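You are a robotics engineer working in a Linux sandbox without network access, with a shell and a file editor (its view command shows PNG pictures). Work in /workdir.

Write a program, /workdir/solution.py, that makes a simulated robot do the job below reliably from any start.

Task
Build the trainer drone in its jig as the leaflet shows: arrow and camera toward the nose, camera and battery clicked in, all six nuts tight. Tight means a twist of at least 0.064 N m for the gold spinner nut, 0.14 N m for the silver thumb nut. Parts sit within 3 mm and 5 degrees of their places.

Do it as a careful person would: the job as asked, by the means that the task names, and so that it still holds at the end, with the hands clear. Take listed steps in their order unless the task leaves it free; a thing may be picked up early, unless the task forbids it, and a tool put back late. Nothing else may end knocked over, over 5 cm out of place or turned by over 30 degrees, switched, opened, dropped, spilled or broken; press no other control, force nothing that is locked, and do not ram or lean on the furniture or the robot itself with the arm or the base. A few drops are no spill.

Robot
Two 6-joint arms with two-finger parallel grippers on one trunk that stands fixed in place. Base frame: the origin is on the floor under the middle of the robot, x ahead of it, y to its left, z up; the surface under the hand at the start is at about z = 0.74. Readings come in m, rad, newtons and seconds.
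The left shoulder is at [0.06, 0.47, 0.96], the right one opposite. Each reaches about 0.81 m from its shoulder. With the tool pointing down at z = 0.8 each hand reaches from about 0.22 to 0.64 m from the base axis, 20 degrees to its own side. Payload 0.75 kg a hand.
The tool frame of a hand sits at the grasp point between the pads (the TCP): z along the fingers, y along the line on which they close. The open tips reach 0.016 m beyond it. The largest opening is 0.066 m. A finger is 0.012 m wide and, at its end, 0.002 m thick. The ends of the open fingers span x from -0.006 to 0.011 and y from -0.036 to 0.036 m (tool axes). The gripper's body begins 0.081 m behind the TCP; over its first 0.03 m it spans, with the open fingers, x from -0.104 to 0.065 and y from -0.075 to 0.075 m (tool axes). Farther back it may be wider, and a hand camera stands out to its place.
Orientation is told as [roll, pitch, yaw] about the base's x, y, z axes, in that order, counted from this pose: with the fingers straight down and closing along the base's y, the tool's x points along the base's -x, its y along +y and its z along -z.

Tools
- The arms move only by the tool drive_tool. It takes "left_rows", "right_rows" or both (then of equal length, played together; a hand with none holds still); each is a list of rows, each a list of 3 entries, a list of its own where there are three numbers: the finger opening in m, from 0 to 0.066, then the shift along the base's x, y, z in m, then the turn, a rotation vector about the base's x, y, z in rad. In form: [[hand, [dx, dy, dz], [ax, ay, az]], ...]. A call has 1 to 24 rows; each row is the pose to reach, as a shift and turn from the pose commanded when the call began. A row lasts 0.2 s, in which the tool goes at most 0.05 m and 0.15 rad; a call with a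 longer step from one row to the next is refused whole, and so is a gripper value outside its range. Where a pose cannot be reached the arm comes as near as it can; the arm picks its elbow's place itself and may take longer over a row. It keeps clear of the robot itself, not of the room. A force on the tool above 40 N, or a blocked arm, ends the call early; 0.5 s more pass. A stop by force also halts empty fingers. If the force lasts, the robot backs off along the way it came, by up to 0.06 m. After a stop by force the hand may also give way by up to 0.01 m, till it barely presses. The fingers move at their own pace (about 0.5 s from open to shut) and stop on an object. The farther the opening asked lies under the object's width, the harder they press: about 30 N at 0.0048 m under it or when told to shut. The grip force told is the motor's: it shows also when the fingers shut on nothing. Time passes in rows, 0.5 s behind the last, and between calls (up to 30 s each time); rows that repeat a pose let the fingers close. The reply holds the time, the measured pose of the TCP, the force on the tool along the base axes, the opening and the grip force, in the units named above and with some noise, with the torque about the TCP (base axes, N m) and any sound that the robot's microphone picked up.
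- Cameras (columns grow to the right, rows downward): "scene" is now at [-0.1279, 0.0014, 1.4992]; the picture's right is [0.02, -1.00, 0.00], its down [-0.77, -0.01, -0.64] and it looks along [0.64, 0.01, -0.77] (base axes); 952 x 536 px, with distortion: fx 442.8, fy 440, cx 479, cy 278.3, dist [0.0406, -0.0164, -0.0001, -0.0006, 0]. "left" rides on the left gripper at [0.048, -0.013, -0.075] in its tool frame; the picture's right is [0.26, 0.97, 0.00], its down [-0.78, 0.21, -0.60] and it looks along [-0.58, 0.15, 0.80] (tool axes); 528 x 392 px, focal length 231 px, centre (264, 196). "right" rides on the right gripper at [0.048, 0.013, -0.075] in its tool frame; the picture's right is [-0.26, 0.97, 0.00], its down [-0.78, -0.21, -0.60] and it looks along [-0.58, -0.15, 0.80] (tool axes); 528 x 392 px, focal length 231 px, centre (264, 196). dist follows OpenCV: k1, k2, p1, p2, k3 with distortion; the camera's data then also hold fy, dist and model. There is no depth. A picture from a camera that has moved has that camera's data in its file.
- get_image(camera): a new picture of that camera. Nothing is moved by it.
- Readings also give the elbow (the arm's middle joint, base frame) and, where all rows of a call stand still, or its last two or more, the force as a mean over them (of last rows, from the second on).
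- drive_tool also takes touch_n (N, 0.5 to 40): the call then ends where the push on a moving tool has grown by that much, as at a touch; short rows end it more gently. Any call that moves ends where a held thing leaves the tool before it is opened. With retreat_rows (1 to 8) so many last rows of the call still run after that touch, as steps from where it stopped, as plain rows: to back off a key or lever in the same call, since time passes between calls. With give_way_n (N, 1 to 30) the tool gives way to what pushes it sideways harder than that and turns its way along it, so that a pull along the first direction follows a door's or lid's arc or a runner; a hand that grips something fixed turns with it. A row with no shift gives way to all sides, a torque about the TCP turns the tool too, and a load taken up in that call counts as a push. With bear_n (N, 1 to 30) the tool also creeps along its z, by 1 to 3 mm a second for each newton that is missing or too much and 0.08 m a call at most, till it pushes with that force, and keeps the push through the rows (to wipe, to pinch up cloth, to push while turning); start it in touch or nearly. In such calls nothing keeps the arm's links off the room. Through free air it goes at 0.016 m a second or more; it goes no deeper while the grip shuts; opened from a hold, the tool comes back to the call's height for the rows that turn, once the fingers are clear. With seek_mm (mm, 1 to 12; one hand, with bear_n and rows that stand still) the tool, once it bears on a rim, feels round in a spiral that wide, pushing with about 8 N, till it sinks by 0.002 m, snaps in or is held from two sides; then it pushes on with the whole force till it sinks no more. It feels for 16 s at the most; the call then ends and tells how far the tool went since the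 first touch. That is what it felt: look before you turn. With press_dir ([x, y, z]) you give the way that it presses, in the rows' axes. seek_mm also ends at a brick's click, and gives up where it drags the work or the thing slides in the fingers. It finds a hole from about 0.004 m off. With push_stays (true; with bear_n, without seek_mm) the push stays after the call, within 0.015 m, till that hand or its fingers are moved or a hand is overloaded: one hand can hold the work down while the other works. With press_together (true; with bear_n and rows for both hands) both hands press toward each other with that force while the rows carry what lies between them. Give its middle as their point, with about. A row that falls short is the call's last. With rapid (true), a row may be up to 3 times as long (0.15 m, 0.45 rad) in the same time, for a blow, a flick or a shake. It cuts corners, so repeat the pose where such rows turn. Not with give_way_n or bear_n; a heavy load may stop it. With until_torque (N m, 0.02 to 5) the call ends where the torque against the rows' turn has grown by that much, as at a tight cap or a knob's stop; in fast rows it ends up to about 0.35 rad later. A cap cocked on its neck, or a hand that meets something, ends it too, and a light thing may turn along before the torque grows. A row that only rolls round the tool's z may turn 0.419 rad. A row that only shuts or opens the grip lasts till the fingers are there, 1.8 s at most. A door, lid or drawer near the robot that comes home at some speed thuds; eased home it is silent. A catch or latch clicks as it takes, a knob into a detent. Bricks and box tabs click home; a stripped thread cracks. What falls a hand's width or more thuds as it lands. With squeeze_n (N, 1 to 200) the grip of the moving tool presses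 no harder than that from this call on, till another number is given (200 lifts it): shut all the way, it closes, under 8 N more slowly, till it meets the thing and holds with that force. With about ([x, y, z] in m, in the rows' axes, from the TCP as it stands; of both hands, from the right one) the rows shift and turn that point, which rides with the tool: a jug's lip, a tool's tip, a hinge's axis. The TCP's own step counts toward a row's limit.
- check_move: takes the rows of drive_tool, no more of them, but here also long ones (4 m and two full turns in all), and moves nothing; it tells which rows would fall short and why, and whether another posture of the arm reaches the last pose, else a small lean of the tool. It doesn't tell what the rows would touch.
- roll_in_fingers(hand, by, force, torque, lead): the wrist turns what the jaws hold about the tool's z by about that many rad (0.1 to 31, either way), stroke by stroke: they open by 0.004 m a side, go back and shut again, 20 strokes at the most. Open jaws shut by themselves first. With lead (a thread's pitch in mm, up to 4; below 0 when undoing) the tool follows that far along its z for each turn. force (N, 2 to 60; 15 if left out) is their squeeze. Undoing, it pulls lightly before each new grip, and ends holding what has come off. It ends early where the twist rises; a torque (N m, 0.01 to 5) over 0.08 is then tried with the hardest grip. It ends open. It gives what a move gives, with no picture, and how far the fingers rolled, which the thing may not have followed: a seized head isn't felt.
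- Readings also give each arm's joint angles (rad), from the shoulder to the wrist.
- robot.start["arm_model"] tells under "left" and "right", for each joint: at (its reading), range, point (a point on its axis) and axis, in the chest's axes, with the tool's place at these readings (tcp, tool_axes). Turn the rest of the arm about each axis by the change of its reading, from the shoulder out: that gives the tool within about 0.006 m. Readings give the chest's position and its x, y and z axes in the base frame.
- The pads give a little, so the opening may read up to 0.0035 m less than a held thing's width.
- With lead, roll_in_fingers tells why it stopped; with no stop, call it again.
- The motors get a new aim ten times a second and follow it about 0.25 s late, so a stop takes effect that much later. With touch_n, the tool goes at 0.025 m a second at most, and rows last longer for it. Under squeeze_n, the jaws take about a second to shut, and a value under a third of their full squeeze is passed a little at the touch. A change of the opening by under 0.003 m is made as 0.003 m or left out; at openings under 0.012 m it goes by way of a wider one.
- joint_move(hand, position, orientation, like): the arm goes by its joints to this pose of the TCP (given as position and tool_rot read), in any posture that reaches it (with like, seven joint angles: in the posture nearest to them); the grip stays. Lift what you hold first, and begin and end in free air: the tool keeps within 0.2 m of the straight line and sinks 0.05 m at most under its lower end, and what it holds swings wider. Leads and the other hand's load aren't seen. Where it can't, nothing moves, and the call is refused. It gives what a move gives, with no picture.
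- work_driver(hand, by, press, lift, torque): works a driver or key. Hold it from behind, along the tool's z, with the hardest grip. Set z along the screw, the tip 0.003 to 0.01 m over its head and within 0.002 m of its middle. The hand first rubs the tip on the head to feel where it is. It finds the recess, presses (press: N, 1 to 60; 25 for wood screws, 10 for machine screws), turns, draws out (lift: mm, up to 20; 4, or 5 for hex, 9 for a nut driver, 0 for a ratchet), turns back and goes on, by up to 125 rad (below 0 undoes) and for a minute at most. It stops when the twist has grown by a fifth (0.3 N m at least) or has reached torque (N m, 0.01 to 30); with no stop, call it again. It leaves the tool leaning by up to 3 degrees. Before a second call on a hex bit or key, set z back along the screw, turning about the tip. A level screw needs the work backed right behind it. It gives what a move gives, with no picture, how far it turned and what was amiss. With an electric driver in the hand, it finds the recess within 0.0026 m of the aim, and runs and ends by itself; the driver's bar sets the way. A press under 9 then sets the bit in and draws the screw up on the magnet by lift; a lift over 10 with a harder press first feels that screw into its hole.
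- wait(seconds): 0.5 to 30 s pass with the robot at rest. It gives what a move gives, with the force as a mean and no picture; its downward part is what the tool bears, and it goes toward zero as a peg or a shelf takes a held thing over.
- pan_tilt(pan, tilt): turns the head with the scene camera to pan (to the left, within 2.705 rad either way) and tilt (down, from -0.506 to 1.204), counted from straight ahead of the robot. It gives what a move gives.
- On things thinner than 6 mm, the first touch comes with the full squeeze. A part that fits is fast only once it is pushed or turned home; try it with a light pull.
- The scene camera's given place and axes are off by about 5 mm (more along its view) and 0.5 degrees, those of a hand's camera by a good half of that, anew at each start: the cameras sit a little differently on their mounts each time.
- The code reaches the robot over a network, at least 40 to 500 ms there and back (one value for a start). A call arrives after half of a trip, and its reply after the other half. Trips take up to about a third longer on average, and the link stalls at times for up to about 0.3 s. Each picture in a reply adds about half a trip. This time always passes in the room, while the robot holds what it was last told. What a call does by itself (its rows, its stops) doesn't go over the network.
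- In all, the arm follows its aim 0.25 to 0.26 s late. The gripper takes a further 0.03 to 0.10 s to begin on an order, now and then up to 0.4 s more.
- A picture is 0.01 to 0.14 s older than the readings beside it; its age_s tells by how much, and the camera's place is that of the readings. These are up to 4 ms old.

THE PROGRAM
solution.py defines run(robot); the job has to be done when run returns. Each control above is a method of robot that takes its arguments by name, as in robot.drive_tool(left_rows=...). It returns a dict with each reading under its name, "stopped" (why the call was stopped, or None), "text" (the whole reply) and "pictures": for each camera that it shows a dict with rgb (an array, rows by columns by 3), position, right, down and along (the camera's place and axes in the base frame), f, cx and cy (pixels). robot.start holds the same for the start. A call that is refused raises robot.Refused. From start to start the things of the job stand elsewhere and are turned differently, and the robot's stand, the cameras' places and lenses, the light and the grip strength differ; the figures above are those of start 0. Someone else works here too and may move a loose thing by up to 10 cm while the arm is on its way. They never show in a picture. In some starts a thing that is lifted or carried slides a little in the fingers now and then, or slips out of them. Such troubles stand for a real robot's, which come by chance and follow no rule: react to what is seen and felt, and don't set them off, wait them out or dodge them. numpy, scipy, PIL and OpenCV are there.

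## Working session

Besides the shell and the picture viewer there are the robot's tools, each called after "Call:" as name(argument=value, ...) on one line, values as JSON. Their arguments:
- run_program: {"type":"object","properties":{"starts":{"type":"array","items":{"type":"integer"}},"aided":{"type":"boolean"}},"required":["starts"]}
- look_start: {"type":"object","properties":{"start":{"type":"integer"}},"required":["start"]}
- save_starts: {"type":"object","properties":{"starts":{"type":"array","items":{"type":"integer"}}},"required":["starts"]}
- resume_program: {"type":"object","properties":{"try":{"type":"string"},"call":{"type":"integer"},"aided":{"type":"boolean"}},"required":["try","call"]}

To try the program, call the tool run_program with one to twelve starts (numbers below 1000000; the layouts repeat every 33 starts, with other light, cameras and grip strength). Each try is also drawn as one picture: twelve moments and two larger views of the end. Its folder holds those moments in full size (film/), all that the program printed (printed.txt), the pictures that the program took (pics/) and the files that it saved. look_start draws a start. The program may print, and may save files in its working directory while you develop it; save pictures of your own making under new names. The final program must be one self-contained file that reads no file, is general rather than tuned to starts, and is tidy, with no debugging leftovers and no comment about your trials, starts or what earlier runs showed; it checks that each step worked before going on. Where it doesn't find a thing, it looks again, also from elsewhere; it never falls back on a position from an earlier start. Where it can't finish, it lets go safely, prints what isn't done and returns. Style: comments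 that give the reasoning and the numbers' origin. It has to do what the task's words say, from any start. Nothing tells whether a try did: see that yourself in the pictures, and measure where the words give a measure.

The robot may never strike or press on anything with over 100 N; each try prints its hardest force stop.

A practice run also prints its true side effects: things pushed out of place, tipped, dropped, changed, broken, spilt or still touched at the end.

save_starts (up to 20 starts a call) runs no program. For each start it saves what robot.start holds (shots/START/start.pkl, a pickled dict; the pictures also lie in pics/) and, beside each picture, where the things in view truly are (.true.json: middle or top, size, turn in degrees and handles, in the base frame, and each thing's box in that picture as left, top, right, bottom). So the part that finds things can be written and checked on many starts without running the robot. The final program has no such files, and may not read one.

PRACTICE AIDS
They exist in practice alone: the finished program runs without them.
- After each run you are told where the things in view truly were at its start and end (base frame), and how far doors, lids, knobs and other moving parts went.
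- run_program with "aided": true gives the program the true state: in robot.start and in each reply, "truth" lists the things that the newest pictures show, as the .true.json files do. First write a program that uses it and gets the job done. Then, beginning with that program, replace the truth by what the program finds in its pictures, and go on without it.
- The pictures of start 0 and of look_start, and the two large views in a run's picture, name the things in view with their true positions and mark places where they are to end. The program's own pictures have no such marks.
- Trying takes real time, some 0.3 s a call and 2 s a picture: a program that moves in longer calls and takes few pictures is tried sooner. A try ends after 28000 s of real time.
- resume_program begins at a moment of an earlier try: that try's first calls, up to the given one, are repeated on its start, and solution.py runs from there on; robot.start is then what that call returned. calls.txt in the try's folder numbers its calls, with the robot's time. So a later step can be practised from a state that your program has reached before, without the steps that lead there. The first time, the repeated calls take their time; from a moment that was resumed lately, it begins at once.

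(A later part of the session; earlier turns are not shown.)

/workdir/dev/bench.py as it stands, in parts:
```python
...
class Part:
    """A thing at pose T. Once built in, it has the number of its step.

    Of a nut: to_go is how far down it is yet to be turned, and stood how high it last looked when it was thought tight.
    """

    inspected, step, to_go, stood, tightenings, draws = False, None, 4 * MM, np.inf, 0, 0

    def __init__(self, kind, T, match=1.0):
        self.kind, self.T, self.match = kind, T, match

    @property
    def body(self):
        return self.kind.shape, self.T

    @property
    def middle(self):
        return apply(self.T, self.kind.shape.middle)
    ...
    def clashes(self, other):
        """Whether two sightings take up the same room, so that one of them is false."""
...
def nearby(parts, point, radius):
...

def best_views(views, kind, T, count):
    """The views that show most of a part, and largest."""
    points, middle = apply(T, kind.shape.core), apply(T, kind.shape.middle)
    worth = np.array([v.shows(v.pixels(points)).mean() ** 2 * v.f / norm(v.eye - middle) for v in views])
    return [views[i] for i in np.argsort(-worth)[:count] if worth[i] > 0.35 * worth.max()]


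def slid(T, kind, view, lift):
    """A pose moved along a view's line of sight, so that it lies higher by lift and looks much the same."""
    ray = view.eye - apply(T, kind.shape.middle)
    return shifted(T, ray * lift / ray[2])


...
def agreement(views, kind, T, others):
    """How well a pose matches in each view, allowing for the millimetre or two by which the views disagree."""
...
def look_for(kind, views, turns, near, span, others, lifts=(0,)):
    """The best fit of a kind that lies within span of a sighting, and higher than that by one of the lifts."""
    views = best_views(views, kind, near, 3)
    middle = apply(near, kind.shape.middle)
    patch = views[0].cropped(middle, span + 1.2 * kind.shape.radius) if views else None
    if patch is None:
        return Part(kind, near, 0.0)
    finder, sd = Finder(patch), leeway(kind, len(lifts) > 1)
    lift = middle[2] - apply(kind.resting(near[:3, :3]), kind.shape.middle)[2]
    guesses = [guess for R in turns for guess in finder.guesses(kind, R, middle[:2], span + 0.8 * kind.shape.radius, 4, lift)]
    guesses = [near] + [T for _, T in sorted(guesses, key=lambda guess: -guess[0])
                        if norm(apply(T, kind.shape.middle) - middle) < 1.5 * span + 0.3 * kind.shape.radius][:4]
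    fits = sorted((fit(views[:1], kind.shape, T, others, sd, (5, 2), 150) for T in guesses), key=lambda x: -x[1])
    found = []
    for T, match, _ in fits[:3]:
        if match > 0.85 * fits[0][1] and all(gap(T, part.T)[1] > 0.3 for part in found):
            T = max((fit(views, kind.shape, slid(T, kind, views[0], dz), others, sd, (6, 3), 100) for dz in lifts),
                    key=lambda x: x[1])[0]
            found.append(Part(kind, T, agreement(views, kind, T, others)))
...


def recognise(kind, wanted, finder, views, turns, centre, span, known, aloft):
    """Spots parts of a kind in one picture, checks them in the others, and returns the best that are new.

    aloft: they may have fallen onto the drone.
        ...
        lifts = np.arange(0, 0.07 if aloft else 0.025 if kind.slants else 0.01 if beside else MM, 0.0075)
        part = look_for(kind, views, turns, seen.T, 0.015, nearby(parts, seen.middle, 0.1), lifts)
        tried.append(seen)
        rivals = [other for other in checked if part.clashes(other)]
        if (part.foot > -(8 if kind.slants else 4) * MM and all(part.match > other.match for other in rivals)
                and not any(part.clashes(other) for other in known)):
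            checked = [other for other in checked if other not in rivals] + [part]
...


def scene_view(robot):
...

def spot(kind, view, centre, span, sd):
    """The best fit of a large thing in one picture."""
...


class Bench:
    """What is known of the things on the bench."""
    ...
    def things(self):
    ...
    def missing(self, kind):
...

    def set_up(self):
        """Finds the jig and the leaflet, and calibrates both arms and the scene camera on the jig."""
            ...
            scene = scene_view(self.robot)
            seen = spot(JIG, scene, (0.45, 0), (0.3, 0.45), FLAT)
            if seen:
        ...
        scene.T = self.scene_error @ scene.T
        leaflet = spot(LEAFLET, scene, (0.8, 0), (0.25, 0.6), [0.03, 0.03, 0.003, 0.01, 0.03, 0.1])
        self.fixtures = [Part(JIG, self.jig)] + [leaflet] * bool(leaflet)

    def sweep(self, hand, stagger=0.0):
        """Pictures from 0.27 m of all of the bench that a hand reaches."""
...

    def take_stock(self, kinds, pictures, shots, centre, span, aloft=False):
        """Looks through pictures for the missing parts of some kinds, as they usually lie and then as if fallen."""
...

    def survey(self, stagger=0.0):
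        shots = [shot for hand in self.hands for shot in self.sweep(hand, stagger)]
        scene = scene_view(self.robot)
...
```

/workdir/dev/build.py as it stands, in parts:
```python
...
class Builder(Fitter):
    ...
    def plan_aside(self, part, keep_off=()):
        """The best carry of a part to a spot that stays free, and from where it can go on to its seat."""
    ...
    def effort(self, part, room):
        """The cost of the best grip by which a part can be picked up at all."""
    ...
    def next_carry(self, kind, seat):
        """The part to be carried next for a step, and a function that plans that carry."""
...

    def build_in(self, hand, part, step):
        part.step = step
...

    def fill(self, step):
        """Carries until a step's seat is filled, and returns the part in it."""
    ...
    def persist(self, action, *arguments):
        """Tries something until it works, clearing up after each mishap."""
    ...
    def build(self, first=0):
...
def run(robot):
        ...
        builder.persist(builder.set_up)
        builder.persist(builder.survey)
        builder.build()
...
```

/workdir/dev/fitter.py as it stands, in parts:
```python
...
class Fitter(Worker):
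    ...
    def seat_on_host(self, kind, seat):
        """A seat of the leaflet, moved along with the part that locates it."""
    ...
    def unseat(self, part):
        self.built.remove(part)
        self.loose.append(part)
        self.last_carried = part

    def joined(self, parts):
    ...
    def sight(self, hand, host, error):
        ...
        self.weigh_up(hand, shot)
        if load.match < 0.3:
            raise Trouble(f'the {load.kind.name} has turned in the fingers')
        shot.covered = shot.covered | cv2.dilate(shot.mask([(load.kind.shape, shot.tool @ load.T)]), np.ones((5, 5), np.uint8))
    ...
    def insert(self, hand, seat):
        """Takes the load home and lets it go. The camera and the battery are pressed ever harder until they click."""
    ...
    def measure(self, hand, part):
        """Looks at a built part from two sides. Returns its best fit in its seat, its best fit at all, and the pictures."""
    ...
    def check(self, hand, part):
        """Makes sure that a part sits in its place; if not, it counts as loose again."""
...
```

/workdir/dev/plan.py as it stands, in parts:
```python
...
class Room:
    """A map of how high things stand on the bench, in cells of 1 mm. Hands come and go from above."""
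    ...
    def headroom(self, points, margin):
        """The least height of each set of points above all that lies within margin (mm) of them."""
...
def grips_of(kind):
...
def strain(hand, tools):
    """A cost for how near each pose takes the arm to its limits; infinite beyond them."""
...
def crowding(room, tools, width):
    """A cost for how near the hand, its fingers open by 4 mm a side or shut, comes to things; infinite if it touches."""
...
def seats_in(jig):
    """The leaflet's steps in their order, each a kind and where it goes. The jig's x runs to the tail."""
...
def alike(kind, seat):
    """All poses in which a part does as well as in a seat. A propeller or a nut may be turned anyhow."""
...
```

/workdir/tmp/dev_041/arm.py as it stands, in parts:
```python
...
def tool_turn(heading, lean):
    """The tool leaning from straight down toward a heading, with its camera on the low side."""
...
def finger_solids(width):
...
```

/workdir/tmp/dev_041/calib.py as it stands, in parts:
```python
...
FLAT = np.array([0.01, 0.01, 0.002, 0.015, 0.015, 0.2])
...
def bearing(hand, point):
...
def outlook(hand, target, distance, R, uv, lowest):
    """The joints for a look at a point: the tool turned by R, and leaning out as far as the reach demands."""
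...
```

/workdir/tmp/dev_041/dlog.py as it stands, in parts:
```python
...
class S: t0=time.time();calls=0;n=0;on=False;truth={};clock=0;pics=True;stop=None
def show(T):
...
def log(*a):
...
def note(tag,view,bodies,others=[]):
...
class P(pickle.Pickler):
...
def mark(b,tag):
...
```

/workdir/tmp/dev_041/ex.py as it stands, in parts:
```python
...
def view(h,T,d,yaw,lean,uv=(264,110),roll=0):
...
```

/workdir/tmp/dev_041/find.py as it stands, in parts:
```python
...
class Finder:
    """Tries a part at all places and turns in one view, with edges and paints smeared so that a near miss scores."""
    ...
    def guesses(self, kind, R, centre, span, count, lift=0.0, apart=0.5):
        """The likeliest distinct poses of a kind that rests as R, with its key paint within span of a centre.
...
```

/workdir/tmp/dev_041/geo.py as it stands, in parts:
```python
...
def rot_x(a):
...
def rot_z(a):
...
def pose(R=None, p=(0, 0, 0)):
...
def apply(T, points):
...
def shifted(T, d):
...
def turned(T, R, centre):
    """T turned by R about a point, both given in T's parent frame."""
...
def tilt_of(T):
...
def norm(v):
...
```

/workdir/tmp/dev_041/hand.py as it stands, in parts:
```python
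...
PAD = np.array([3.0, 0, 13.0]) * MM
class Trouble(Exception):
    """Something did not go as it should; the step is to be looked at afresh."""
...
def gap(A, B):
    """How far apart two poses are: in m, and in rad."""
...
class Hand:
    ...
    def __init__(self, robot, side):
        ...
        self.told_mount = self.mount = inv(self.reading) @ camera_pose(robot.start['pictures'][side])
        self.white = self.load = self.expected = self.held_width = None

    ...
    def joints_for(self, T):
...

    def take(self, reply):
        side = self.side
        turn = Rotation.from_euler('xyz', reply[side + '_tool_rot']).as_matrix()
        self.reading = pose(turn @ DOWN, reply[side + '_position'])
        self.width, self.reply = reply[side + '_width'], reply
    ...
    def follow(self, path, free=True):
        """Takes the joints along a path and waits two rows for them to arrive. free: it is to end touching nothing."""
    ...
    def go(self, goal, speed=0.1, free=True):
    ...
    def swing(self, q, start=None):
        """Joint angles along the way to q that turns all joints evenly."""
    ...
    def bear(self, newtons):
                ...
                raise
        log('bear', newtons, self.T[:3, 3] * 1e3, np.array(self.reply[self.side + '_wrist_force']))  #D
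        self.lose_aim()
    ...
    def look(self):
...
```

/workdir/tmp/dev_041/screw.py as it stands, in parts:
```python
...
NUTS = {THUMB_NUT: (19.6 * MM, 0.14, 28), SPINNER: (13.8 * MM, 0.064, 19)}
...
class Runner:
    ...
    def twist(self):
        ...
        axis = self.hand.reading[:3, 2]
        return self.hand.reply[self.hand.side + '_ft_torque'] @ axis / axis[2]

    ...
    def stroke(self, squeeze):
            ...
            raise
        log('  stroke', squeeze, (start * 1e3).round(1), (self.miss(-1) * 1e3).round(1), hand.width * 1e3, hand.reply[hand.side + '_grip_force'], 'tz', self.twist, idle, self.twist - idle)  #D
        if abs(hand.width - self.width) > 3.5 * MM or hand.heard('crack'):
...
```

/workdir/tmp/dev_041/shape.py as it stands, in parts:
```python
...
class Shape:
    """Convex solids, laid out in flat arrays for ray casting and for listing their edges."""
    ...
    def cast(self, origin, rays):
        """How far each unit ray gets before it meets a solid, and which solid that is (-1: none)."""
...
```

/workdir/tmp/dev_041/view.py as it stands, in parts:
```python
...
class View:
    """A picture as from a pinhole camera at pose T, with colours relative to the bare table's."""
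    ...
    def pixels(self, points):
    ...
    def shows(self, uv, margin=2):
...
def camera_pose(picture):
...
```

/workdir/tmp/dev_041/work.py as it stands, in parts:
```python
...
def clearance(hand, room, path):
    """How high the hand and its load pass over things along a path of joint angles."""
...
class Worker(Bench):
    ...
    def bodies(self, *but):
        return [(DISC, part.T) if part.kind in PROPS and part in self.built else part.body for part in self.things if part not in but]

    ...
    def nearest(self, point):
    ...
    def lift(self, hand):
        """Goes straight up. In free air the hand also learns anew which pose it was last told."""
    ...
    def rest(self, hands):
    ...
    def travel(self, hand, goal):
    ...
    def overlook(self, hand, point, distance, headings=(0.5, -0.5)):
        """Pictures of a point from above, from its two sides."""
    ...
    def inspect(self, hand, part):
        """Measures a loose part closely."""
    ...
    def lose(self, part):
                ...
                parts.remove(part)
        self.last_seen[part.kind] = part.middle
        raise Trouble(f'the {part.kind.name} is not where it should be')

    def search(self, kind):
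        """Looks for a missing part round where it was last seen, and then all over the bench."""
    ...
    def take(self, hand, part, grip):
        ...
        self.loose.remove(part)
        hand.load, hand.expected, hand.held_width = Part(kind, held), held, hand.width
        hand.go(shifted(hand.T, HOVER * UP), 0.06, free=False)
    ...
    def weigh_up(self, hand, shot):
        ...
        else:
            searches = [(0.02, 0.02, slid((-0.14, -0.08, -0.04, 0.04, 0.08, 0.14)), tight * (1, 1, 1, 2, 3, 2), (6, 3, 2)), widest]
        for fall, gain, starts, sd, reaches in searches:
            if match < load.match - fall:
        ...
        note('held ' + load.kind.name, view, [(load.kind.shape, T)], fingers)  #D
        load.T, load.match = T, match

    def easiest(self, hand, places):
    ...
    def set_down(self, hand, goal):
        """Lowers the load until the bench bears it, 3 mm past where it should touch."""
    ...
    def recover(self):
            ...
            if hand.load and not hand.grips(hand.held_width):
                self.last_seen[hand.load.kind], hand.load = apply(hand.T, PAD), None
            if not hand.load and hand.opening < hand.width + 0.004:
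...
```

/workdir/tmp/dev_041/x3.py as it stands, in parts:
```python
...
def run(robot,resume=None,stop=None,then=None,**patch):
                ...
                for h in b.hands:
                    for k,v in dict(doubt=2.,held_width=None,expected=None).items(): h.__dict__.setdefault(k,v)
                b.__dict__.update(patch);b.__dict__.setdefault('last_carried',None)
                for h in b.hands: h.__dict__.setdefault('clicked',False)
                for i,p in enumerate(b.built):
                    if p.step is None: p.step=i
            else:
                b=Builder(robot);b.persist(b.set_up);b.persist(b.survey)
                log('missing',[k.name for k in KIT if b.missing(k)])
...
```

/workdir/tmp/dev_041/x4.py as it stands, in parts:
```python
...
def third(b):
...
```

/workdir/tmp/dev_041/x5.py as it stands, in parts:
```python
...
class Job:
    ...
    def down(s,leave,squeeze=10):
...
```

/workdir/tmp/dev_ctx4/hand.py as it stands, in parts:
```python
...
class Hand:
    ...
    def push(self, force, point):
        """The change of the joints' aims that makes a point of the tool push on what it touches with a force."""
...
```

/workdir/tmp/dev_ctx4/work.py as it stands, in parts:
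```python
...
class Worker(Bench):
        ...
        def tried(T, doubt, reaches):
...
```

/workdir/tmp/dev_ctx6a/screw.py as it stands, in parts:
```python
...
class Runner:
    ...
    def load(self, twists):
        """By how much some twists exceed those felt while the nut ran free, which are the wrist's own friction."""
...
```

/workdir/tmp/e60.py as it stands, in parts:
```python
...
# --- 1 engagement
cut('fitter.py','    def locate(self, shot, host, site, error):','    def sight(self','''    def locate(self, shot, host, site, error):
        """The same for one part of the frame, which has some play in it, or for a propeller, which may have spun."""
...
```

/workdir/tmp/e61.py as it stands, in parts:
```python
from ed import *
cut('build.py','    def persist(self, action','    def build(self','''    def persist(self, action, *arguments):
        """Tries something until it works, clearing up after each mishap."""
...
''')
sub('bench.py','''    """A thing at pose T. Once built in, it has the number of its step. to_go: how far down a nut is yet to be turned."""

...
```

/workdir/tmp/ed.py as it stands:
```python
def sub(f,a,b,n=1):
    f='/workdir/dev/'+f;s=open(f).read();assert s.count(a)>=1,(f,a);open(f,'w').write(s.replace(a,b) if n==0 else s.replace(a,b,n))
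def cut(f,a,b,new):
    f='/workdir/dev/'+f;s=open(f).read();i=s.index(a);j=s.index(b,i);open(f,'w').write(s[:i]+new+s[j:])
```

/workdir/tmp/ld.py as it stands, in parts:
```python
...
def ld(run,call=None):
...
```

```bash
cd /workdir/tmp; cat > e63.py <<'EOF'
from ed import *
# leaflet
cut('bench.py','def spot(kind, view','class Bench','''def find_jig(view):
    fits = [fit([view], JIG.shape, T, [], FLAT, (12, 6, 3, 2)) for _, T in Finder(view).guesses(JIG, UPRIGHT[0], (0.45, 0), (0.3, 0.45), 5)]
    T, match, _ = max(fits, key=lambda found: found[1], default=(None, 0, 0))
    return Part(JIG, T) if match > JIG.sure else None


def find_leaflet(view):
    """The leaflet stands behind the parts and faces the robot. It is mostly out of the picture, so all places are tried."""
    sd = [0.03, 0.03, 0.003, 0.01, 0.03, 0.1]
    rough = sorted((fit([view], LEAFLET.shape, pose(rot_z(yaw), (x, y, TABLE)), [], sd, (16,), 60) for x in np.arange(0.635, 0.92, 0.045)
                    for y in np.arange(-0.36, 0.37, 0.06) for yaw in (-0.15, 0.15)), key=lambda found: -found[1])
    T, match, _ = max((fit([view], LEAFLET.shape, T, [], sd, (12, 6, 3, 2)) for T, _, _ in rough[:6]), key=lambda found: found[1])
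    return Part(LEAFLET, T) if match > LEAFLET.sure else None


''')
sub('bench.py',"seen = spot(JIG, scene, (0.45, 0), (0.3, 0.45), FLAT)","seen = find_jig(scene)")
sub('bench.py',"leaflet = spot(LEAFLET, scene, (0.8, 0), (0.25, 0.6), [0.03, 0.03, 0.003, 0.01, 0.03, 0.1])","leaflet = find_leaflet(scene)")
cut('bench.py','    def sweep(self, hand','    def take_stock','')
s=open('/workdir/dev/bench.py').read();open('/workdir/dev/bench.py','w').write(s[:s.index('\n    def survey(self')])
# occlusion
cut('bench.py','def best_views(','def slid(','''def in_view(view, kind, T, others):
    """The share of a part that lies in a picture, and not behind the fingers or other things."""
    uv = view.pixels(apply(T, kind.shape.core))
    uv = uv[view.shows(uv)]
    return (view.cast([(kind.shape, T)] + others, uv)[1] <= 0).sum() / len(kind.shape.core) if len(uv) else 0.0


def best_views(views, kind, T, others):
    """Up to three views that show most of a part, and largest."""
    middle = apply(T, kind.shape.middle)
    worth = np.array([in_view(view, kind, T, others) ** 2 * view.f / norm(view.eye - middle) for view in views])
    return [views[i] for i in np.argsort(-worth)[:3] if worth[i] > 0.35 * worth.max()]


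''')
sub('bench.py',"views = best_views(views, kind, near, 3)","views = best_views(views, kind, near, others)")
sub('bench.py','''        part = look_for(kind, views, turns, seen.T, 0.015, nearby(parts, seen.middle, 0.1), lifts)
        tried.append(seen)
        rivals = [other for other in checked if part.clashes(other)]
        if (part.foot > -(8 if kind.slants else 4) * MM and all(part.match > other.match for other in rivals)
                and not any(part.clashes(other) for other in known)):''','''        others = nearby(parts, seen.middle, 0.1)
        part = look_for(kind, views, turns, seen.T, 0.015, others, lifts)
        tried.append(seen)
        rivals = [other for other in checked if part.clashes(other)]
        if all(part.match > other.match for other in rivals) and is_plausible(part, views, known):''')
sub('bench.py','''def recognise(''','''def is_plausible(part, views, known):
    """A sighting is false if it lies in the table or in another thing, and not to be trusted if it is mostly hidden."""
    others = nearby([other for other in known if other.kind in KIT], part.middle, 0.1)
    return (part.foot > -(8 if part.kind.slants else 4) * MM and not any(part.clashes(other) for other in known)
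            and any(in_view(view, part.kind, part.T, others) > 0.45 for view in views))


def look_askew(kind, views, near, others):
    """The best fit from many random poses round one, for a part that has come to lean on something."""
    dice, middle, sd = np.random.default_rng(0), apply(near, kind.shape.middle), [0.02] * 3 + [0.3] * 3
    starts = [shifted(turned(near, rot_z(dice.normal(0, 0.3 * spread ** 2)) @ rot((*dice.normal(0, 0.3, 2), 0)), middle),
                      dice.normal((0, 0, 0.012), (0.008 * spread, 0.008 * spread, 0.012))) for spread in (1, 2.5) * 200]
    rough = sorted((fit(views, kind.shape, T, others, sd, (16, 8), 50) for T in starts), key=lambda found: -found[1] * found[2] ** 0.3)
    T = max((fit(views, kind.shape, T, others, sd, (8, 5, 3), 150) for T, _, _ in rough[:10]), key=lambda found: found[1])[0]
    return Part(kind, T, agreement(views, kind, T, others))


def recognise(''')
sub('bench.py','''    Of a nut: to_go is how far down it is yet to be turned, and stood how high it last looked when it was thought tight.
    """

    inspected, step, to_go, stood, tightenings, draws = False, None, 4 * MM, np.inf, 0, 0
''','''    Of a nut: to_go is how far down it is yet to be turned, and stood how high it last looked when it was thought tight.
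    Of a propeller: spins tells that its blades may have turned since they were last seen.
    """

    inspected, step, spins = False, None, False
    to_go, stood, tightenings, draws = 4 * MM, np.inf, 0, 0
''')
sub('work.py',"(DISC, part.T) if part.kind in PROPS and part in self.built else part.body","(DISC, part.T) if part.spins else part.body")
sub('work.py',"self.last_seen[part.kind] = part.middle","self.last_seen[part.kind] = part.T")
sub('work.py',"self.last_seen[hand.load.kind], hand.load = apply(hand.T, PAD), None","self.last_seen[hand.load.kind], hand.load = hand.T @ hand.load.T, None")
cut('work.py','    def search(self, kind):','    def take(self','''    def sweep(self, hand, stagger):
        """Pictures from 0.27 m of all of the bench that a hand reaches. The fingers hide a different part of each."""
        s, room, shots = MIRROR[hand.side], self.room(), []
        hand.opening, depths = WIDEST, np.arange(0.25, 0.7, 0.11)
        for x, y in [(x, y) for y, way in ((0.5, 1), (0.28, -1), (0.08, 1)) for x in depths[::way]]:
            target = np.array([x + stagger, -s * (y + stagger), TABLE])
            q = outlook(hand, target, 0.27, tool_turn((0.2 + 12 * stagger) * s, 0), (264, 70), TABLE + 0.14)
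            if q is not None and clearance(hand, room, hand.swing(q)) > 0.015:
                hand.follow(hand.swing(q))
                shots.append(hand.look())
        self.rest([hand])
        return shots

    def survey(self, done):
        """Takes stock of the whole bench, up to three times and from different places, until a test is passed."""
        shots = []
        for stagger in (0.0, 0.04, -0.04):
            if not done():
                self.rest(self.hands)
                fresh, scene = [shot for hand in self.hands for shot in self.sweep(hand, stagger)], scene_view(self.robot)
                scene.T, shots = self.scene_error @ scene.T, shots + fresh
                self.take_stock(list(KIT) + [RACK, PEG_BOARD], [scene] + fresh, shots, (0.52, 0), (0.32, 0.72))
                log('survey', len(fresh), 'missing', [k.name for k in list(KIT) + [RACK, PEG_BOARD] if self.missing(k)])  #D

    def look_round(self, kind, T):
        """Looks for a missing part round a pose: on the table, on other things, and leaning on them."""
        wanted, point = self.missing(kind), apply(T, kind.shape.middle) * (1, 1, 0) + TABLE * UP
        shots = self.overlook(self.nearest(point), point, 0.28, (0.6, 0, -0.6))
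        for shot in shots: note('search ' + kind.name, shot, [], [])  #D
        for aloft in (False, True):
            if self.missing(kind) == wanted:
                self.take_stock([kind], shots, shots, point[:2], 0.17, aloft)
        if self.missing(kind) == wanted and kind.fold:
            fall = max(0, self.room().headroom(apply(T, kind.shape.core), 0))
            part = look_askew(kind, shots, shifted(T, -fall * UP), nearby(self.things, point, 0.1))
            log('askew', part.middle, part.match)  #D
            if part.match > kind.sure + 0.08 and is_plausible(part, shots, self.things):
                self.loose.append(part)

''')
# weigh up
sub('work.py','''            searches = [(0.02, 0.02, slid((-0.14, -0.08, -0.04, 0.04, 0.08, 0.14)), tight * (1, 1, 1, 2, 3, 2), (6, 3, 2)), widest]
''','''            # What is held by a stud, a tube or a motor also turns about that.
            swung = [turned(hand.expected, rot(angle * hand.expected[:3, 2]), PAD) for angle in np.arange(-0.48, 0.49, 0.08)]
            searches = [(0.02, 0.02, slid((-0.14, -0.08, -0.04, 0.04, 0.08, 0.14)), tight * (1, 1, 1, 2, 3, 2), (6, 3, 2)),
                        (0.06, 0.04, swung, tight * (1, 1, 1, 6, 4, 3), (9, 5, 3, 2)), widest]
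''')
sub('work.py','''        load.T, load.match = T, match
''','''        load.T, load.match, hand.best_match = T, match, max(match, hand.best_match)
''')
sub('work.py',"hand.load, hand.expected, hand.held_width = Part(kind, held), held, hand.width","hand.load, hand.expected, hand.held_width, hand.best_match = Part(kind, held), held, hand.width, 0.0")
sub('hand.py',"self.white = self.load = self.expected = self.held_width = None","self.white = self.load = self.expected = self.held_width = self.best_match = None")
sub('fitter.py','''        if load.match < 0.3:
''','''        # What lies behind the load changes its match by less than a third.
        if load.match < max(0.3, 0.6 * hand.best_match):
''')
sub('fitter.py','''        self.built.remove(part)
        self.loose.append(part)
        self.last_carried = part
''','''        self.built.remove(part)
        self.last_carried = Part(part.kind, part.T)
        self.loose.append(self.last_carried)
''')
cut('build.py','    def build_in(self','    def fill(self','''    def spin_clear(self, propeller, part):
        """Notes where a propeller's blades stand. If they keep the hands from a part below, a finger pushes them round."""
        bare = not any(nut.kind is SPINNER and norm((nut.T - propeller.T)[:2, 3]) < 0.02 for nut in self.built)
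        for _ in range(3):
            propeller.T, propeller.spins = self.measure(self.nearest(propeller.middle), propeller)[0].T, False
            angles, bodies = np.radians(np.arange(-60, 60, 10)), self.bodies(part, propeller)
            efforts = np.array([min(9, self.effort(part, Room(bodies + [(propeller.kind.shape, propeller.T @ pose(rot_z(angle)))])))
                                for angle in angles])
            log('spin', efforts.round(1))  #D
            if efforts[len(angles) // 2] < efforts.min() + 1 or not bare:
                return
            angle, room, pushes = angles[np.argmin(efforts + np.roll(efforts, 1) + np.roll(efforts, -1))], self.room(propeller), []
            # The finger starts in a gap 45 mm from the shaft, where it touches a blade 0.3 rad from the blade's middle.
            arc = np.linspace(-0.8 * np.sign(angle), angle - 0.3 * np.sign(angle), 20)
            for hand, blade, lean in itertools.product(self.hands, np.radians((0, 120, 240)), np.arange(0, 1, 0.15)):
                R = tool_turn(bearing(hand, propeller.middle), lean)
                tools = np.array([pose(R, apply(propeller.T @ pose(rot_z(blade + a)), (0.045, 0, 0)) - R @ PAD) for a in arc])
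                pushes.append((strain(hand, tools).max() + crowding(room, tools, np.zeros(len(arc))).max() + lean, hand, tools))
            cost, hand, tools = min(pushes, key=lambda push: push[0])
            if np.isinf(cost):
                return
            hand.opening = 0.0
            self.travel(hand, shifted(tools[0], 0.025 * UP))
            hand.go(tools[0], 0.04, free=False)
            hand.follow(hand.joints_for(tools), free=False)
            self.lift(hand)

    def search(self, kind):
        """Looks for a missing part round where it was last seen, then all over the bench, and last under the propellers."""
        wanted = self.missing(kind)

        def found():
            return self.missing(kind) < wanted

        if kind in self.last_seen:
            self.look_round(kind, self.last_seen.pop(kind))
        self.survey(found)
        for propeller in [part for part in self.loose if part.kind in PROPS and part.middle[2] > TABLE + 0.012]:
            if kind in NUTS and not found():
                peg = propeller.T
                self.inspect(self.nearest(propeller.middle), propeller)
                self.convey(propeller, lambda: self.plan_aside(propeller, [(DISC, peg)]))
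                self.look_round(kind, peg)
        log('search', kind.name, wanted, '->', self.missing(kind), [(p.middle.round(3), round(p.match, 2)) for p in self.loose if p.kind is kind])  #D
        if not found():
            raise Trouble(f'the {kind.name} is nowhere to be seen')

    def build_in(self, hand, part, step):
        part.step, part.spins = step, part.kind in PROPS
        self.built.append(part)
        if hand.doubt > 3 or clearance(hand, self.room(), [hand.q]) < 0.02:
            self.lift(hand)
        if part.kind not in NUTS:
            self.check(hand, part)

    def convey(self, part, plan, step=None, looked=None):
        """Picks a part up by a plan, and fits it as a step or sets it down. looked: the hand that has just inspected it."""
        move = plan()
        if np.isinf(move.cost):
            for propeller in [other for other in self.built if other.spins and norm((other.middle - part.middle)[:2]) < 0.1]:
                self.spin_clear(propeller, part)
            move = plan()
        if np.isinf(move.cost):
            raise Trouble(f'no hand gets at the {part.kind.name}')
        log('move', part.kind.name, move.hand.side, move.cost, move.final, show(move.goal), 'hold', grips_of(part.kind).centre[move.grip] * 1e3, 'lean', math.degrees(math.acos(-(part.T @ grips_of(part.kind).T[move.grip])[2, 2])))  #D
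        if move.hand is not looked:
            self.inspect(move.hand, part)
        before = self.penalty.get(part.kind, 0.0)
        self.take(move.hand, part, move.grip)
        mark(self, 'held')  #D
        if move.final:
            self.build_in(move.hand, self.insert(move.hand, move.goal), step)
        else:
            self.set_down(move.hand, move.goal)
            self.last_carried = self.loose[-1]
        self.penalty[part.kind] = 0.0 if move.final else before

    def carry(self, step):
        """Makes one carry toward filling a step's seat."""
        kind, seat = seats_in(self.jig)[step]
        seat = shifted(self.seat_on_host(kind, seat), THREAD.get(kind, 0) * UP)
        for part in self.built:
            part.spins = part.kind in PROPS
        # Whatever was lost is looked for at once, as it may lie where something else is to go.
        for lost in list(self.last_seen):
            self.search(lost)
        if not any(part.kind is kind for part in self.loose):
            self.search(kind)
        part, plan = self.next_carry(kind, seat)
        hand = plan().hand or self.nearest(part.middle)
        self.inspect(hand, part)
        home = min(alike(kind, seat), key=lambda T: gap(T, part.T)[1])
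        home = shifted(home, np.clip((part.T - home)[2, 3], -THREAD.get(kind, 0), 0) * UP)
        if part.kind is kind and kind not in CLICKING and tilt_of(part.T) < 0.1 and norm(
                apply(part.T, kind.mates) - apply(home, kind.mates)).max() < (3 if kind.host else 6) * MM:
            # It slipped out of the fingers right over its seat, or it is a nut that was lost from sight on its stud.
            self.loose.remove(part)
            self.build_in(hand, Part(kind, home), step)
        else:
            self.convey(part, plan, step, hand)

''')
sub('build.py','''                self.inspect(self.nearest(propeller.middle), propeller)
''','')
sub('build.py',"builder.persist(builder.survey)","builder.persist(builder.survey, builder.has_all)")
sub('bench.py','''    def set_up(self):''','''    def has_all(self):
        return not any(self.missing(kind) for kind in KIT)

    def set_up(self):''')
sub('x3.py',"b.persist(b.survey)","b.persist(b.survey,b.has_all)")
sub('x3.py',"dict(doubt=2.,","dict(best_match=0.,doubt=2.,")
sub('x3.py',"                for i,p in enumerate(b.built):\n","                b.last_seen={k:v if np.ndim(v)==2 else pose(None,v) for k,v in b.last_seen.items()}\n                for i,p in enumerate(b.built):\n                    p.spins=p.kind in PROPS\n")
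EOF
python e63.py; cd ../dev; python -c "import build"; tail -22 bench.py
```

```text
            if seen:
                break
        else:
            raise Trouble('the jig is not to be seen')
        self.jig, _ = calibrate(self.hands, seen.T)
        self.scene_error = self.jig @ inv(seen.T)
        scene.T = self.scene_error @ scene.T
        leaflet = find_leaflet(scene)
        self.fixtures = [Part(JIG, self.jig)] + [leaflet] * bool(leaflet)

    def take_stock(self, kinds, pictures, shots, centre, span, aloft=False):
        """Looks through pictures for the missing parts of some kinds, as they usually lie and then as if fallen."""
        for fallen in (False, True):
            for picture in pictures:
                finder = None
                for kind in kinds:
                    turns = kind.falls if fallen else kind.rests
                    if self.missing(kind) > 0 and turns:
                        finder = finder or Finder(picture)
                        finder.explained = picture.mask([p.body for p in self.things if p.kind in KIT or p.kind is LEAFLET])
                        found = recognise(kind, self.missing(kind), finder, shots, turns, centre, span, self.things, aloft)
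                        (self.loose if kind in KIT else self.fixtures).extend(found)
```

```bash
cd /workdir/tmp; python - <<'EOF'
from ed import *
sub('build.py','''            if efforts[len(angles) // 2] < efforts.min() + 1 or not bare:
                return
            angle, room, pushes = angles[np.argmin(efforts + np.roll(efforts, 1) + np.roll(efforts, -1))], self.room(propeller), []
''','''            angle, room, pushes = angles[np.argmin(efforts + np.roll(efforts, 1) + np.roll(efforts, -1))], self.room(propeller), []
            if efforts[angles == 0] < efforts.min() + 1 or not angle or not bare:
                return
''')
EOF
sed -n 1,62p ../dev/paints.py | grep -n "RGB\|COLOUR\|^[A-Z_]* = \|def " | cut -c1-170; grep -n "TROUBLE\|MARK step" ../runs/041_start118/out.txt | tail -12 | cut -c1-140
```

```text
4:PAINTS = []
7:def paint(r, g, b, darkest, brightest):
12:UNKNOWN = paint(1.00, 1.00, 1.00, 0.00, 9.00)
13:BEIGE = paint(1.12, 1.07, 0.97, 0.45, 1.35)
14:GREY = paint(1.06, 1.04, 1.02, 0.45, 1.35)
15:ORANGE = paint(1.25, 0.55, 0.28, 0.35, 0.95)
16:RED = paint(1.08, 0.26, 0.28, 0.14, 0.80)
17:CRIMSON = paint(0.75, 0.22, 0.22, 0.05, 0.90)
18:COPPER = paint(0.30, 0.22, 0.22, 0.03, 0.45)
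19:SLATE = paint(0.40, 0.40, 0.42, 0.20, 0.70)
20:CARBON = paint(0.42, 0.41, 0.41, 0.15, 0.62)
21:CLAMP = paint(0.62, 0.61, 0.61, 0.25, 1.00)
22:STEEL = paint(1.00, 0.98, 0.95, 0.10, 1.70)
23:BLACK = paint(0.15, 0.15, 0.15, 0.00, 0.35)
24:YELLOW = paint(1.05, 0.72, 0.16, 0.30, 1.00)
25:GOLD = paint(0.85, 0.58, 0.15, 0.20, 1.20)
26:WOOD = paint(0.75, 0.55, 0.26, 0.12, 0.70)
27:TEAL = paint(0.22, 0.50, 0.52, 0.15, 0.65)
28:GREEN = paint(0.18, 0.32, 0.24, 0.10, 0.60)
29:BLUE = paint(0.28, 0.48, 1.10, 0.30, 0.85)
30:WHITE = paint(1.35, 1.33, 1.26, 0.90, 1.70)
31:PAPER = paint(1.20, 1.17, 1.13, 0.85, 1.50)
32:CREAM = paint(1.20, 1.15, 0.98, 0.70, 1.50)
33:SILVER = paint(0.95, 0.95, 0.98, 0.40, 1.60)
34:FINGER = paint(0.25, 0.25, 0.25, 0.00, 0.45)
35:PAINTS = np.array(PAINTS)
38:def tone(colour):
46:SCATTER = 0.08 + 0.3 * np.hypot(WARM, LEAF)
49:CONTRAST = 1 - 0.7 * np.eye(len(PAINTS))
53:def likeness(colour, paints):
61:def suits(colour, paints):
1216:1702 TROUBLE no hand gets at the spinner nut 
1224:1721 TROUBLE no hand gets at the spinner nut 
1228:1731 TROUBLE no hand gets at the spinner nut 
1232:1741 TROUBLE no hand gets at the spinner nut 
1236:1751 TROUBLE no hand gets at the spinner nut 
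1240:1761 TROUBLE no hand gets at the spinner nut 
1245:1771 TROUBLE no hand gets at the spinner nut 
1250:1781 TROUBLE no hand gets at the spinner nut 
1255:1791 TROUBLE no hand gets at the spinner nut 
1259:1801 TROUBLE no hand gets at the spinner nut 
1263:1811 TROUBLE no hand gets at the spinner nut 
1267:1821 TROUBLE no hand gets at the spinner nut 
```

```bash
cd /workdir/tmp; cat > mock.py <<'EOF'
"""kinematic mock: perfect arms, pictures rendered from a belief; only for exercising code paths"""
from ld import *
import hand as H,os,time
class Mock:
    Refused=RuntimeError
    def __init__(s,b,hidden=()):
        s.b=b;s.hidden=list(hidden);b.robot=s;s.n=0
        for h in b.hands: h.robot=s;h.best_match=0.;h.lag=lambda q,way:np.zeros(6);h.aim=h.reading.copy()
        s.P={h.side:h.reading.copy() for h in b.hands};s.W={h.side:h.width for h in b.hands};s.grip=None
        b.last_seen={};b.penalty={}
        for p in b.built: p.spins=p.kind in PROPS
    def reply(s):
        r=dict(stopped=None,text='')
        for k,T in s.P.items():
            r[k+'_position']=T[:3,3];r[k+'_tool_rot']=Rotation.from_matrix(T[:3,:3]@DOWN).as_euler('xyz');r[k+'_width']=s.W[k];r[k+'_wrist_force']=np.zeros(3);r[k+'_ft_torque']=np.zeros(3);r[k+'_grip_force']=0
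        return r
    def drive_tool(s,**k):
        dlog.S.calls+=1
        for side in s.P:
            if side+'_rows' in k:
                o,d,a=k[side+'_rows'][-1];T=s.P[side];s.P[side]=pose(rot(a)@T[:3,:3],T[:3,3]+d);s.W[side]=o if o>0 else s.shut
        return s.reply()
    shut=.0138
    def get_image(s,camera):
        dlog.S.calls+=1
        bodies=[p.body for p in s.b.things]+s.hidden
        if camera=='scene': d=dict(s.scene);T=s.b.scene_error@camera_pose(d);d.pop('dist');size=(536,952)
        else:
            h=next(h for h in s.b.hands if h.side==camera);R=s.P[camera]@h.told_mount;T=h.T@h.mount;size=(392,528)
            d=dict(f=231.,cx=264.,cy=196.,right=R[:3,0],down=R[:3,1],along=R[:3,2],position=R[:3,3])
            bodies+=[(Shape(finger_solids(h.width)),h.T)]+([(h.load.kind.shape,h.T@h.load.T)] if h.load else [])
        d['rgb']=np.zeros(size+(3,),np.uint8);v=View(d,1,T);uv=np.stack(np.meshgrid(np.arange(size[1]),np.arange(size[0])),-1).reshape(-1,2)
        far,body,solid,paint=v.cast(bodies,uv);c=PAINTS[paint,:3]*np.where(body<0,1,1-.12*(solid%3))[:,None]
        w=150. if camera=='scene' or h.white is None else h.white
        d['rgb']=cv2.GaussianBlur(np.clip(c.reshape(size+(3,))*w,0,255).astype(np.uint8),(0,0),.6);return dict(pictures={camera:d})
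dlog.S.on=True;dlog.S.pics=False;dlog.mark=lambda *a:None
import build,fitter,work
build.mark=fitter.mark=lambda *a:None
EOF
cat > t74.py <<'EOF'
from mock import *
import traceback
def attempt(f,*a):
    try: print('->',f(*a))
    except Exception as e: print(traceback.format_exc()[-600:])
b=ld('041_start118',1721);m=Mock(b);p=next(p for p in b.loose if p.kind is SPINNER and norm((p.middle-b.jig[:3,3])[:2])<.2);print(p.middle,b.jig[:3,3],b.done)
pr=[o for o in b.built if o.spins and norm((o.middle-p.middle)[:2])<.1];print([o.middle for o in pr])
pr[0].T=pr[0].T@pose(rot_z(1.0))
attempt(b.spin_clear,pr[0],p)
m.shut=0;attempt(b.press_frame)
b=ld('041_start111',1150);m=Mock(b);print(b.done,len(b.built))
attempt(b.carry,len(b.built))
EOF
timeout 550 python t74.py 2>&1 | cut -c1-170 | tail -70
```

```text
[ 0.576 -0.257  0.749] [ 0.508 -0.105  0.74 ] 17
[array([ 0.593, -0.194,  0.795])]
1725 PLACED white propeller [-0.0 -0.0 0.1 | -0.0 -0.0 -0.0] 0.64 free [0.0 -0.0 0.2 | -0.1 -0.1 -0.0] 0.64
1725 spin [0.5 0.1 0.1 0.1 0.1 0.  0.1 0.1 0.2 1.9 1.9 1.3]
-> None
1728 bear 12 [ 510.665 -103.976  858.713] [0. 0. 0.]
1728 frame raised 4.50
1729 bear 1 [ 510.665 -103.976  858.713] [0. 0. 0.]
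-> 0.004496882667404889
14 14
f.hands for shot in self.sweep(hand, stagger)], scene_view(self.robot)
                                                                                        ~~~~~~~~~~^^^^^^^^^^^^
  File "/workdir/dev/bench.py", line 162, in scene_view
    picture = robot.get_image(camera='scene')['pictures']['scene']
              ~~~~~~~~~~~~~~~^^^^^^^^^^^^^^^^
  File "/workdir/tmp/mock.py", line 27, in get_image
    if camera=='scene': d=dict(s.scene);T=s.b.scene_error@camera_pose(d);d.pop('dist');size=(536,952)
                               ^^^^^^^
AttributeError: 'Mock' object has no attribute 'scene'
```

```bash
cd /workdir/tmp; sed -i "s/^    shut=.0138/    shut=.0138;scene=pic('041_start111',10)[1]/" mock.py; grep -n "MARK step" ../runs/041_start111/out.txt | sed -n '10,18p' | cut -c1-80; cat > t74.py <<'EOF'
from mock import *
import traceback,re
def attempt(f,*a):
    try: print('->',f(*a))
    except Exception as e: print(traceback.format_exc()[-900:])
b=ld('041_start118',1721);m=Mock(b);p=next(p for p in b.loose if p.kind is SPINNER and norm((p.middle-b.jig[:3,3])[:2])<.2)
pr=[o for o in b.built if o.spins and norm((o.middle-p.middle)[:2])<.1]
pr[0].T=pr[0].T@pose(rot_z(1.0+.65))
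attempt(b.spin_clear,pr[0],p)
S={int(l.split()[-1]):int(l.split()[0]) for l in open('/workdir/runs/041_start111/out.txt') if 'MARK step' in l}
b=ld('041_start111',S[16]);m=Mock(b);print(b.done,len(b.built))
attempt(b.carry,16)
b=ld('041_start111',S[9]);m=Mock(b);m.shut=.0196;n=[p for p in b.loose if p.kind is THUMB_NUT][0];b.loose.remove(n);m.hidden=[n.body];b.last_seen[THUMB_NUT]=shifted(n.T,(.2,.2,.05))
attempt(b.search,THUMB_NUT)
b=ld('041_start111',S[7]);m=Mock(b);n=[p for p in b.loose if p.kind is BATTERY][0];b.loose.remove(n);m.hidden=[(n.kind.shape,shifted(turned(n.T,rot_x(.5),n.middle),.008*UP))]
attempt(b.look_round,BATTERY,shifted(n.T,(.01,0,.05)))
EOF
timeout 570 python t74.py 2>&1 | cut -c1-170 | grep -v "settle\|slid\|frame\|in hand" | tail -70
```

```text
395: 476 MARK step clock 1147 cpu 88 wall 759 step 9
452: 555 MARK step clock 1440 cpu 94 wall 918 step 10
693: 919 MARK step clock 2606 cpu 109 wall 1510 step 11
725: 948 MARK step clock 2675 cpu 113 wall 1541 step 12
782:1033 MARK step clock 2902 cpu 123 wall 1636 step 13
839:1098 MARK step clock 3071 cpu 131 wall 1708 step 14
891:1156 MARK step clock 3210 cpu 139 wall 1771 step 15
938:1222 MARK step clock 3390 cpu 148 wall 1844 step 16
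1081:1451 MARK step clock 4217 cpu 154 wall 2324 step 17
1725 PLACED white propeller [-0.0 -0.0 0.1 | -0.0 0.0 -0.0] 0.66 free [-0.0 -0.1 0.2 | 0.0 0.0 -0.0] 0.66
1725 spin [0.1 0.  0.1 0.1 0.2 1.6 2.  1.5 0.9 0.2 0.1 0.1]
1733 PLACED white propeller [-0.0 -0.0 0.1 | 0.0 0.0 -0.0] 0.66 free [-0.0 -0.0 0.2 | 0.1 -0.0 -0.0] 0.66
1733 spin [0.1 0.  0.1 0.1 0.2 1.6 2.  1.5 0.9 0.2 0.1 0.1]
1741 PLACED white propeller [-0.0 0.0 0.1 | -0.0 -0.0 0.0] 0.67 free [-0.0 0.0 0.1 | -0.0 -0.1 0.0] 0.67
1741 spin [0.1 0.  0.1 0.1 0.2 1.6 2.  1.5 0.9 0.2 0.1 0.1]
-> None
16 16
1228 inspect spinner nut [-0.0 0.1 0.0 | 0.4 0.1 -0.2] 0.82 foot 0.04 tilt 0.39 at [0.44  0.08  0.747]
1228    flat 0.82 foot 0.03
1228 move spinner nut left 1.96 True [592.3 -15.6 803.0 | -0.2 0.1 28.6] hold [0.  0.  6.5] lean 42.00
1230 refit [0.0 0.0 0.0 | 0.0 -0.0 0.0] 0.86 135.00 0.86 0.82
1232 refit [0.0 0.0 0.1 | 0.0 -0.0 0.0] 0.86 259.50 0.86 0.82
1232 grasp miss [-0.0 0.0 0.0 | -0.0 0.0 -0.0]
1233 closed 13.80 of 13.80 [-0.0 0.0 0.0 | -0.0 0.0 -0.0]
1238 hub [-0.2 -0.0 0.0 | -0.0 0.0 -0.2] 0.83 237.33
1240 hub [-0.1 -0.1 0.0 | 0.0 -0.0 -0.1] 0.84 280.35
1242 peck [2.83  3.103] [2.8 3.1 8. ] [ 2.8  3.1 -1. ] inf
1243 hub [0.0 -0.1 0.0 | 0.1 0.0 -0.0] 0.85 318.87
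1243 probed [ 2.8  3.1 -1.2]
1245 peck [0. 0.] [-0. -0.  8.] [ 0. -0. -3.] 0.61
1246 hub [-0.0 -0.1 -0.0 | -0.0 -0.0 -0.0] 0.86 335.37
1246 seen 0 [-0.   0.  -2.9]
1246 down [-0.0 0.0 -2.9 | 0.0 0.0 0.0]
-> None
 552 survey 30 missing []
 552 search thumb nut 1 -> 0 [(array([0.565, 0.366, 0.747]), np.float64(0.81)), (array([0.527, 0.029, 0.744]), np.float64(0.75))]
-> None
-> None
```

```bash
cd /workdir; rm -rf tmp/dev_042; cp -r dev tmp/dev_042; cat solution.py
```

```text
import sys;sys.path.insert(0,'/workdir/dev')
import x3
def run(robot): x3.run(robot,stop=x3.limit(16,99,85))
```

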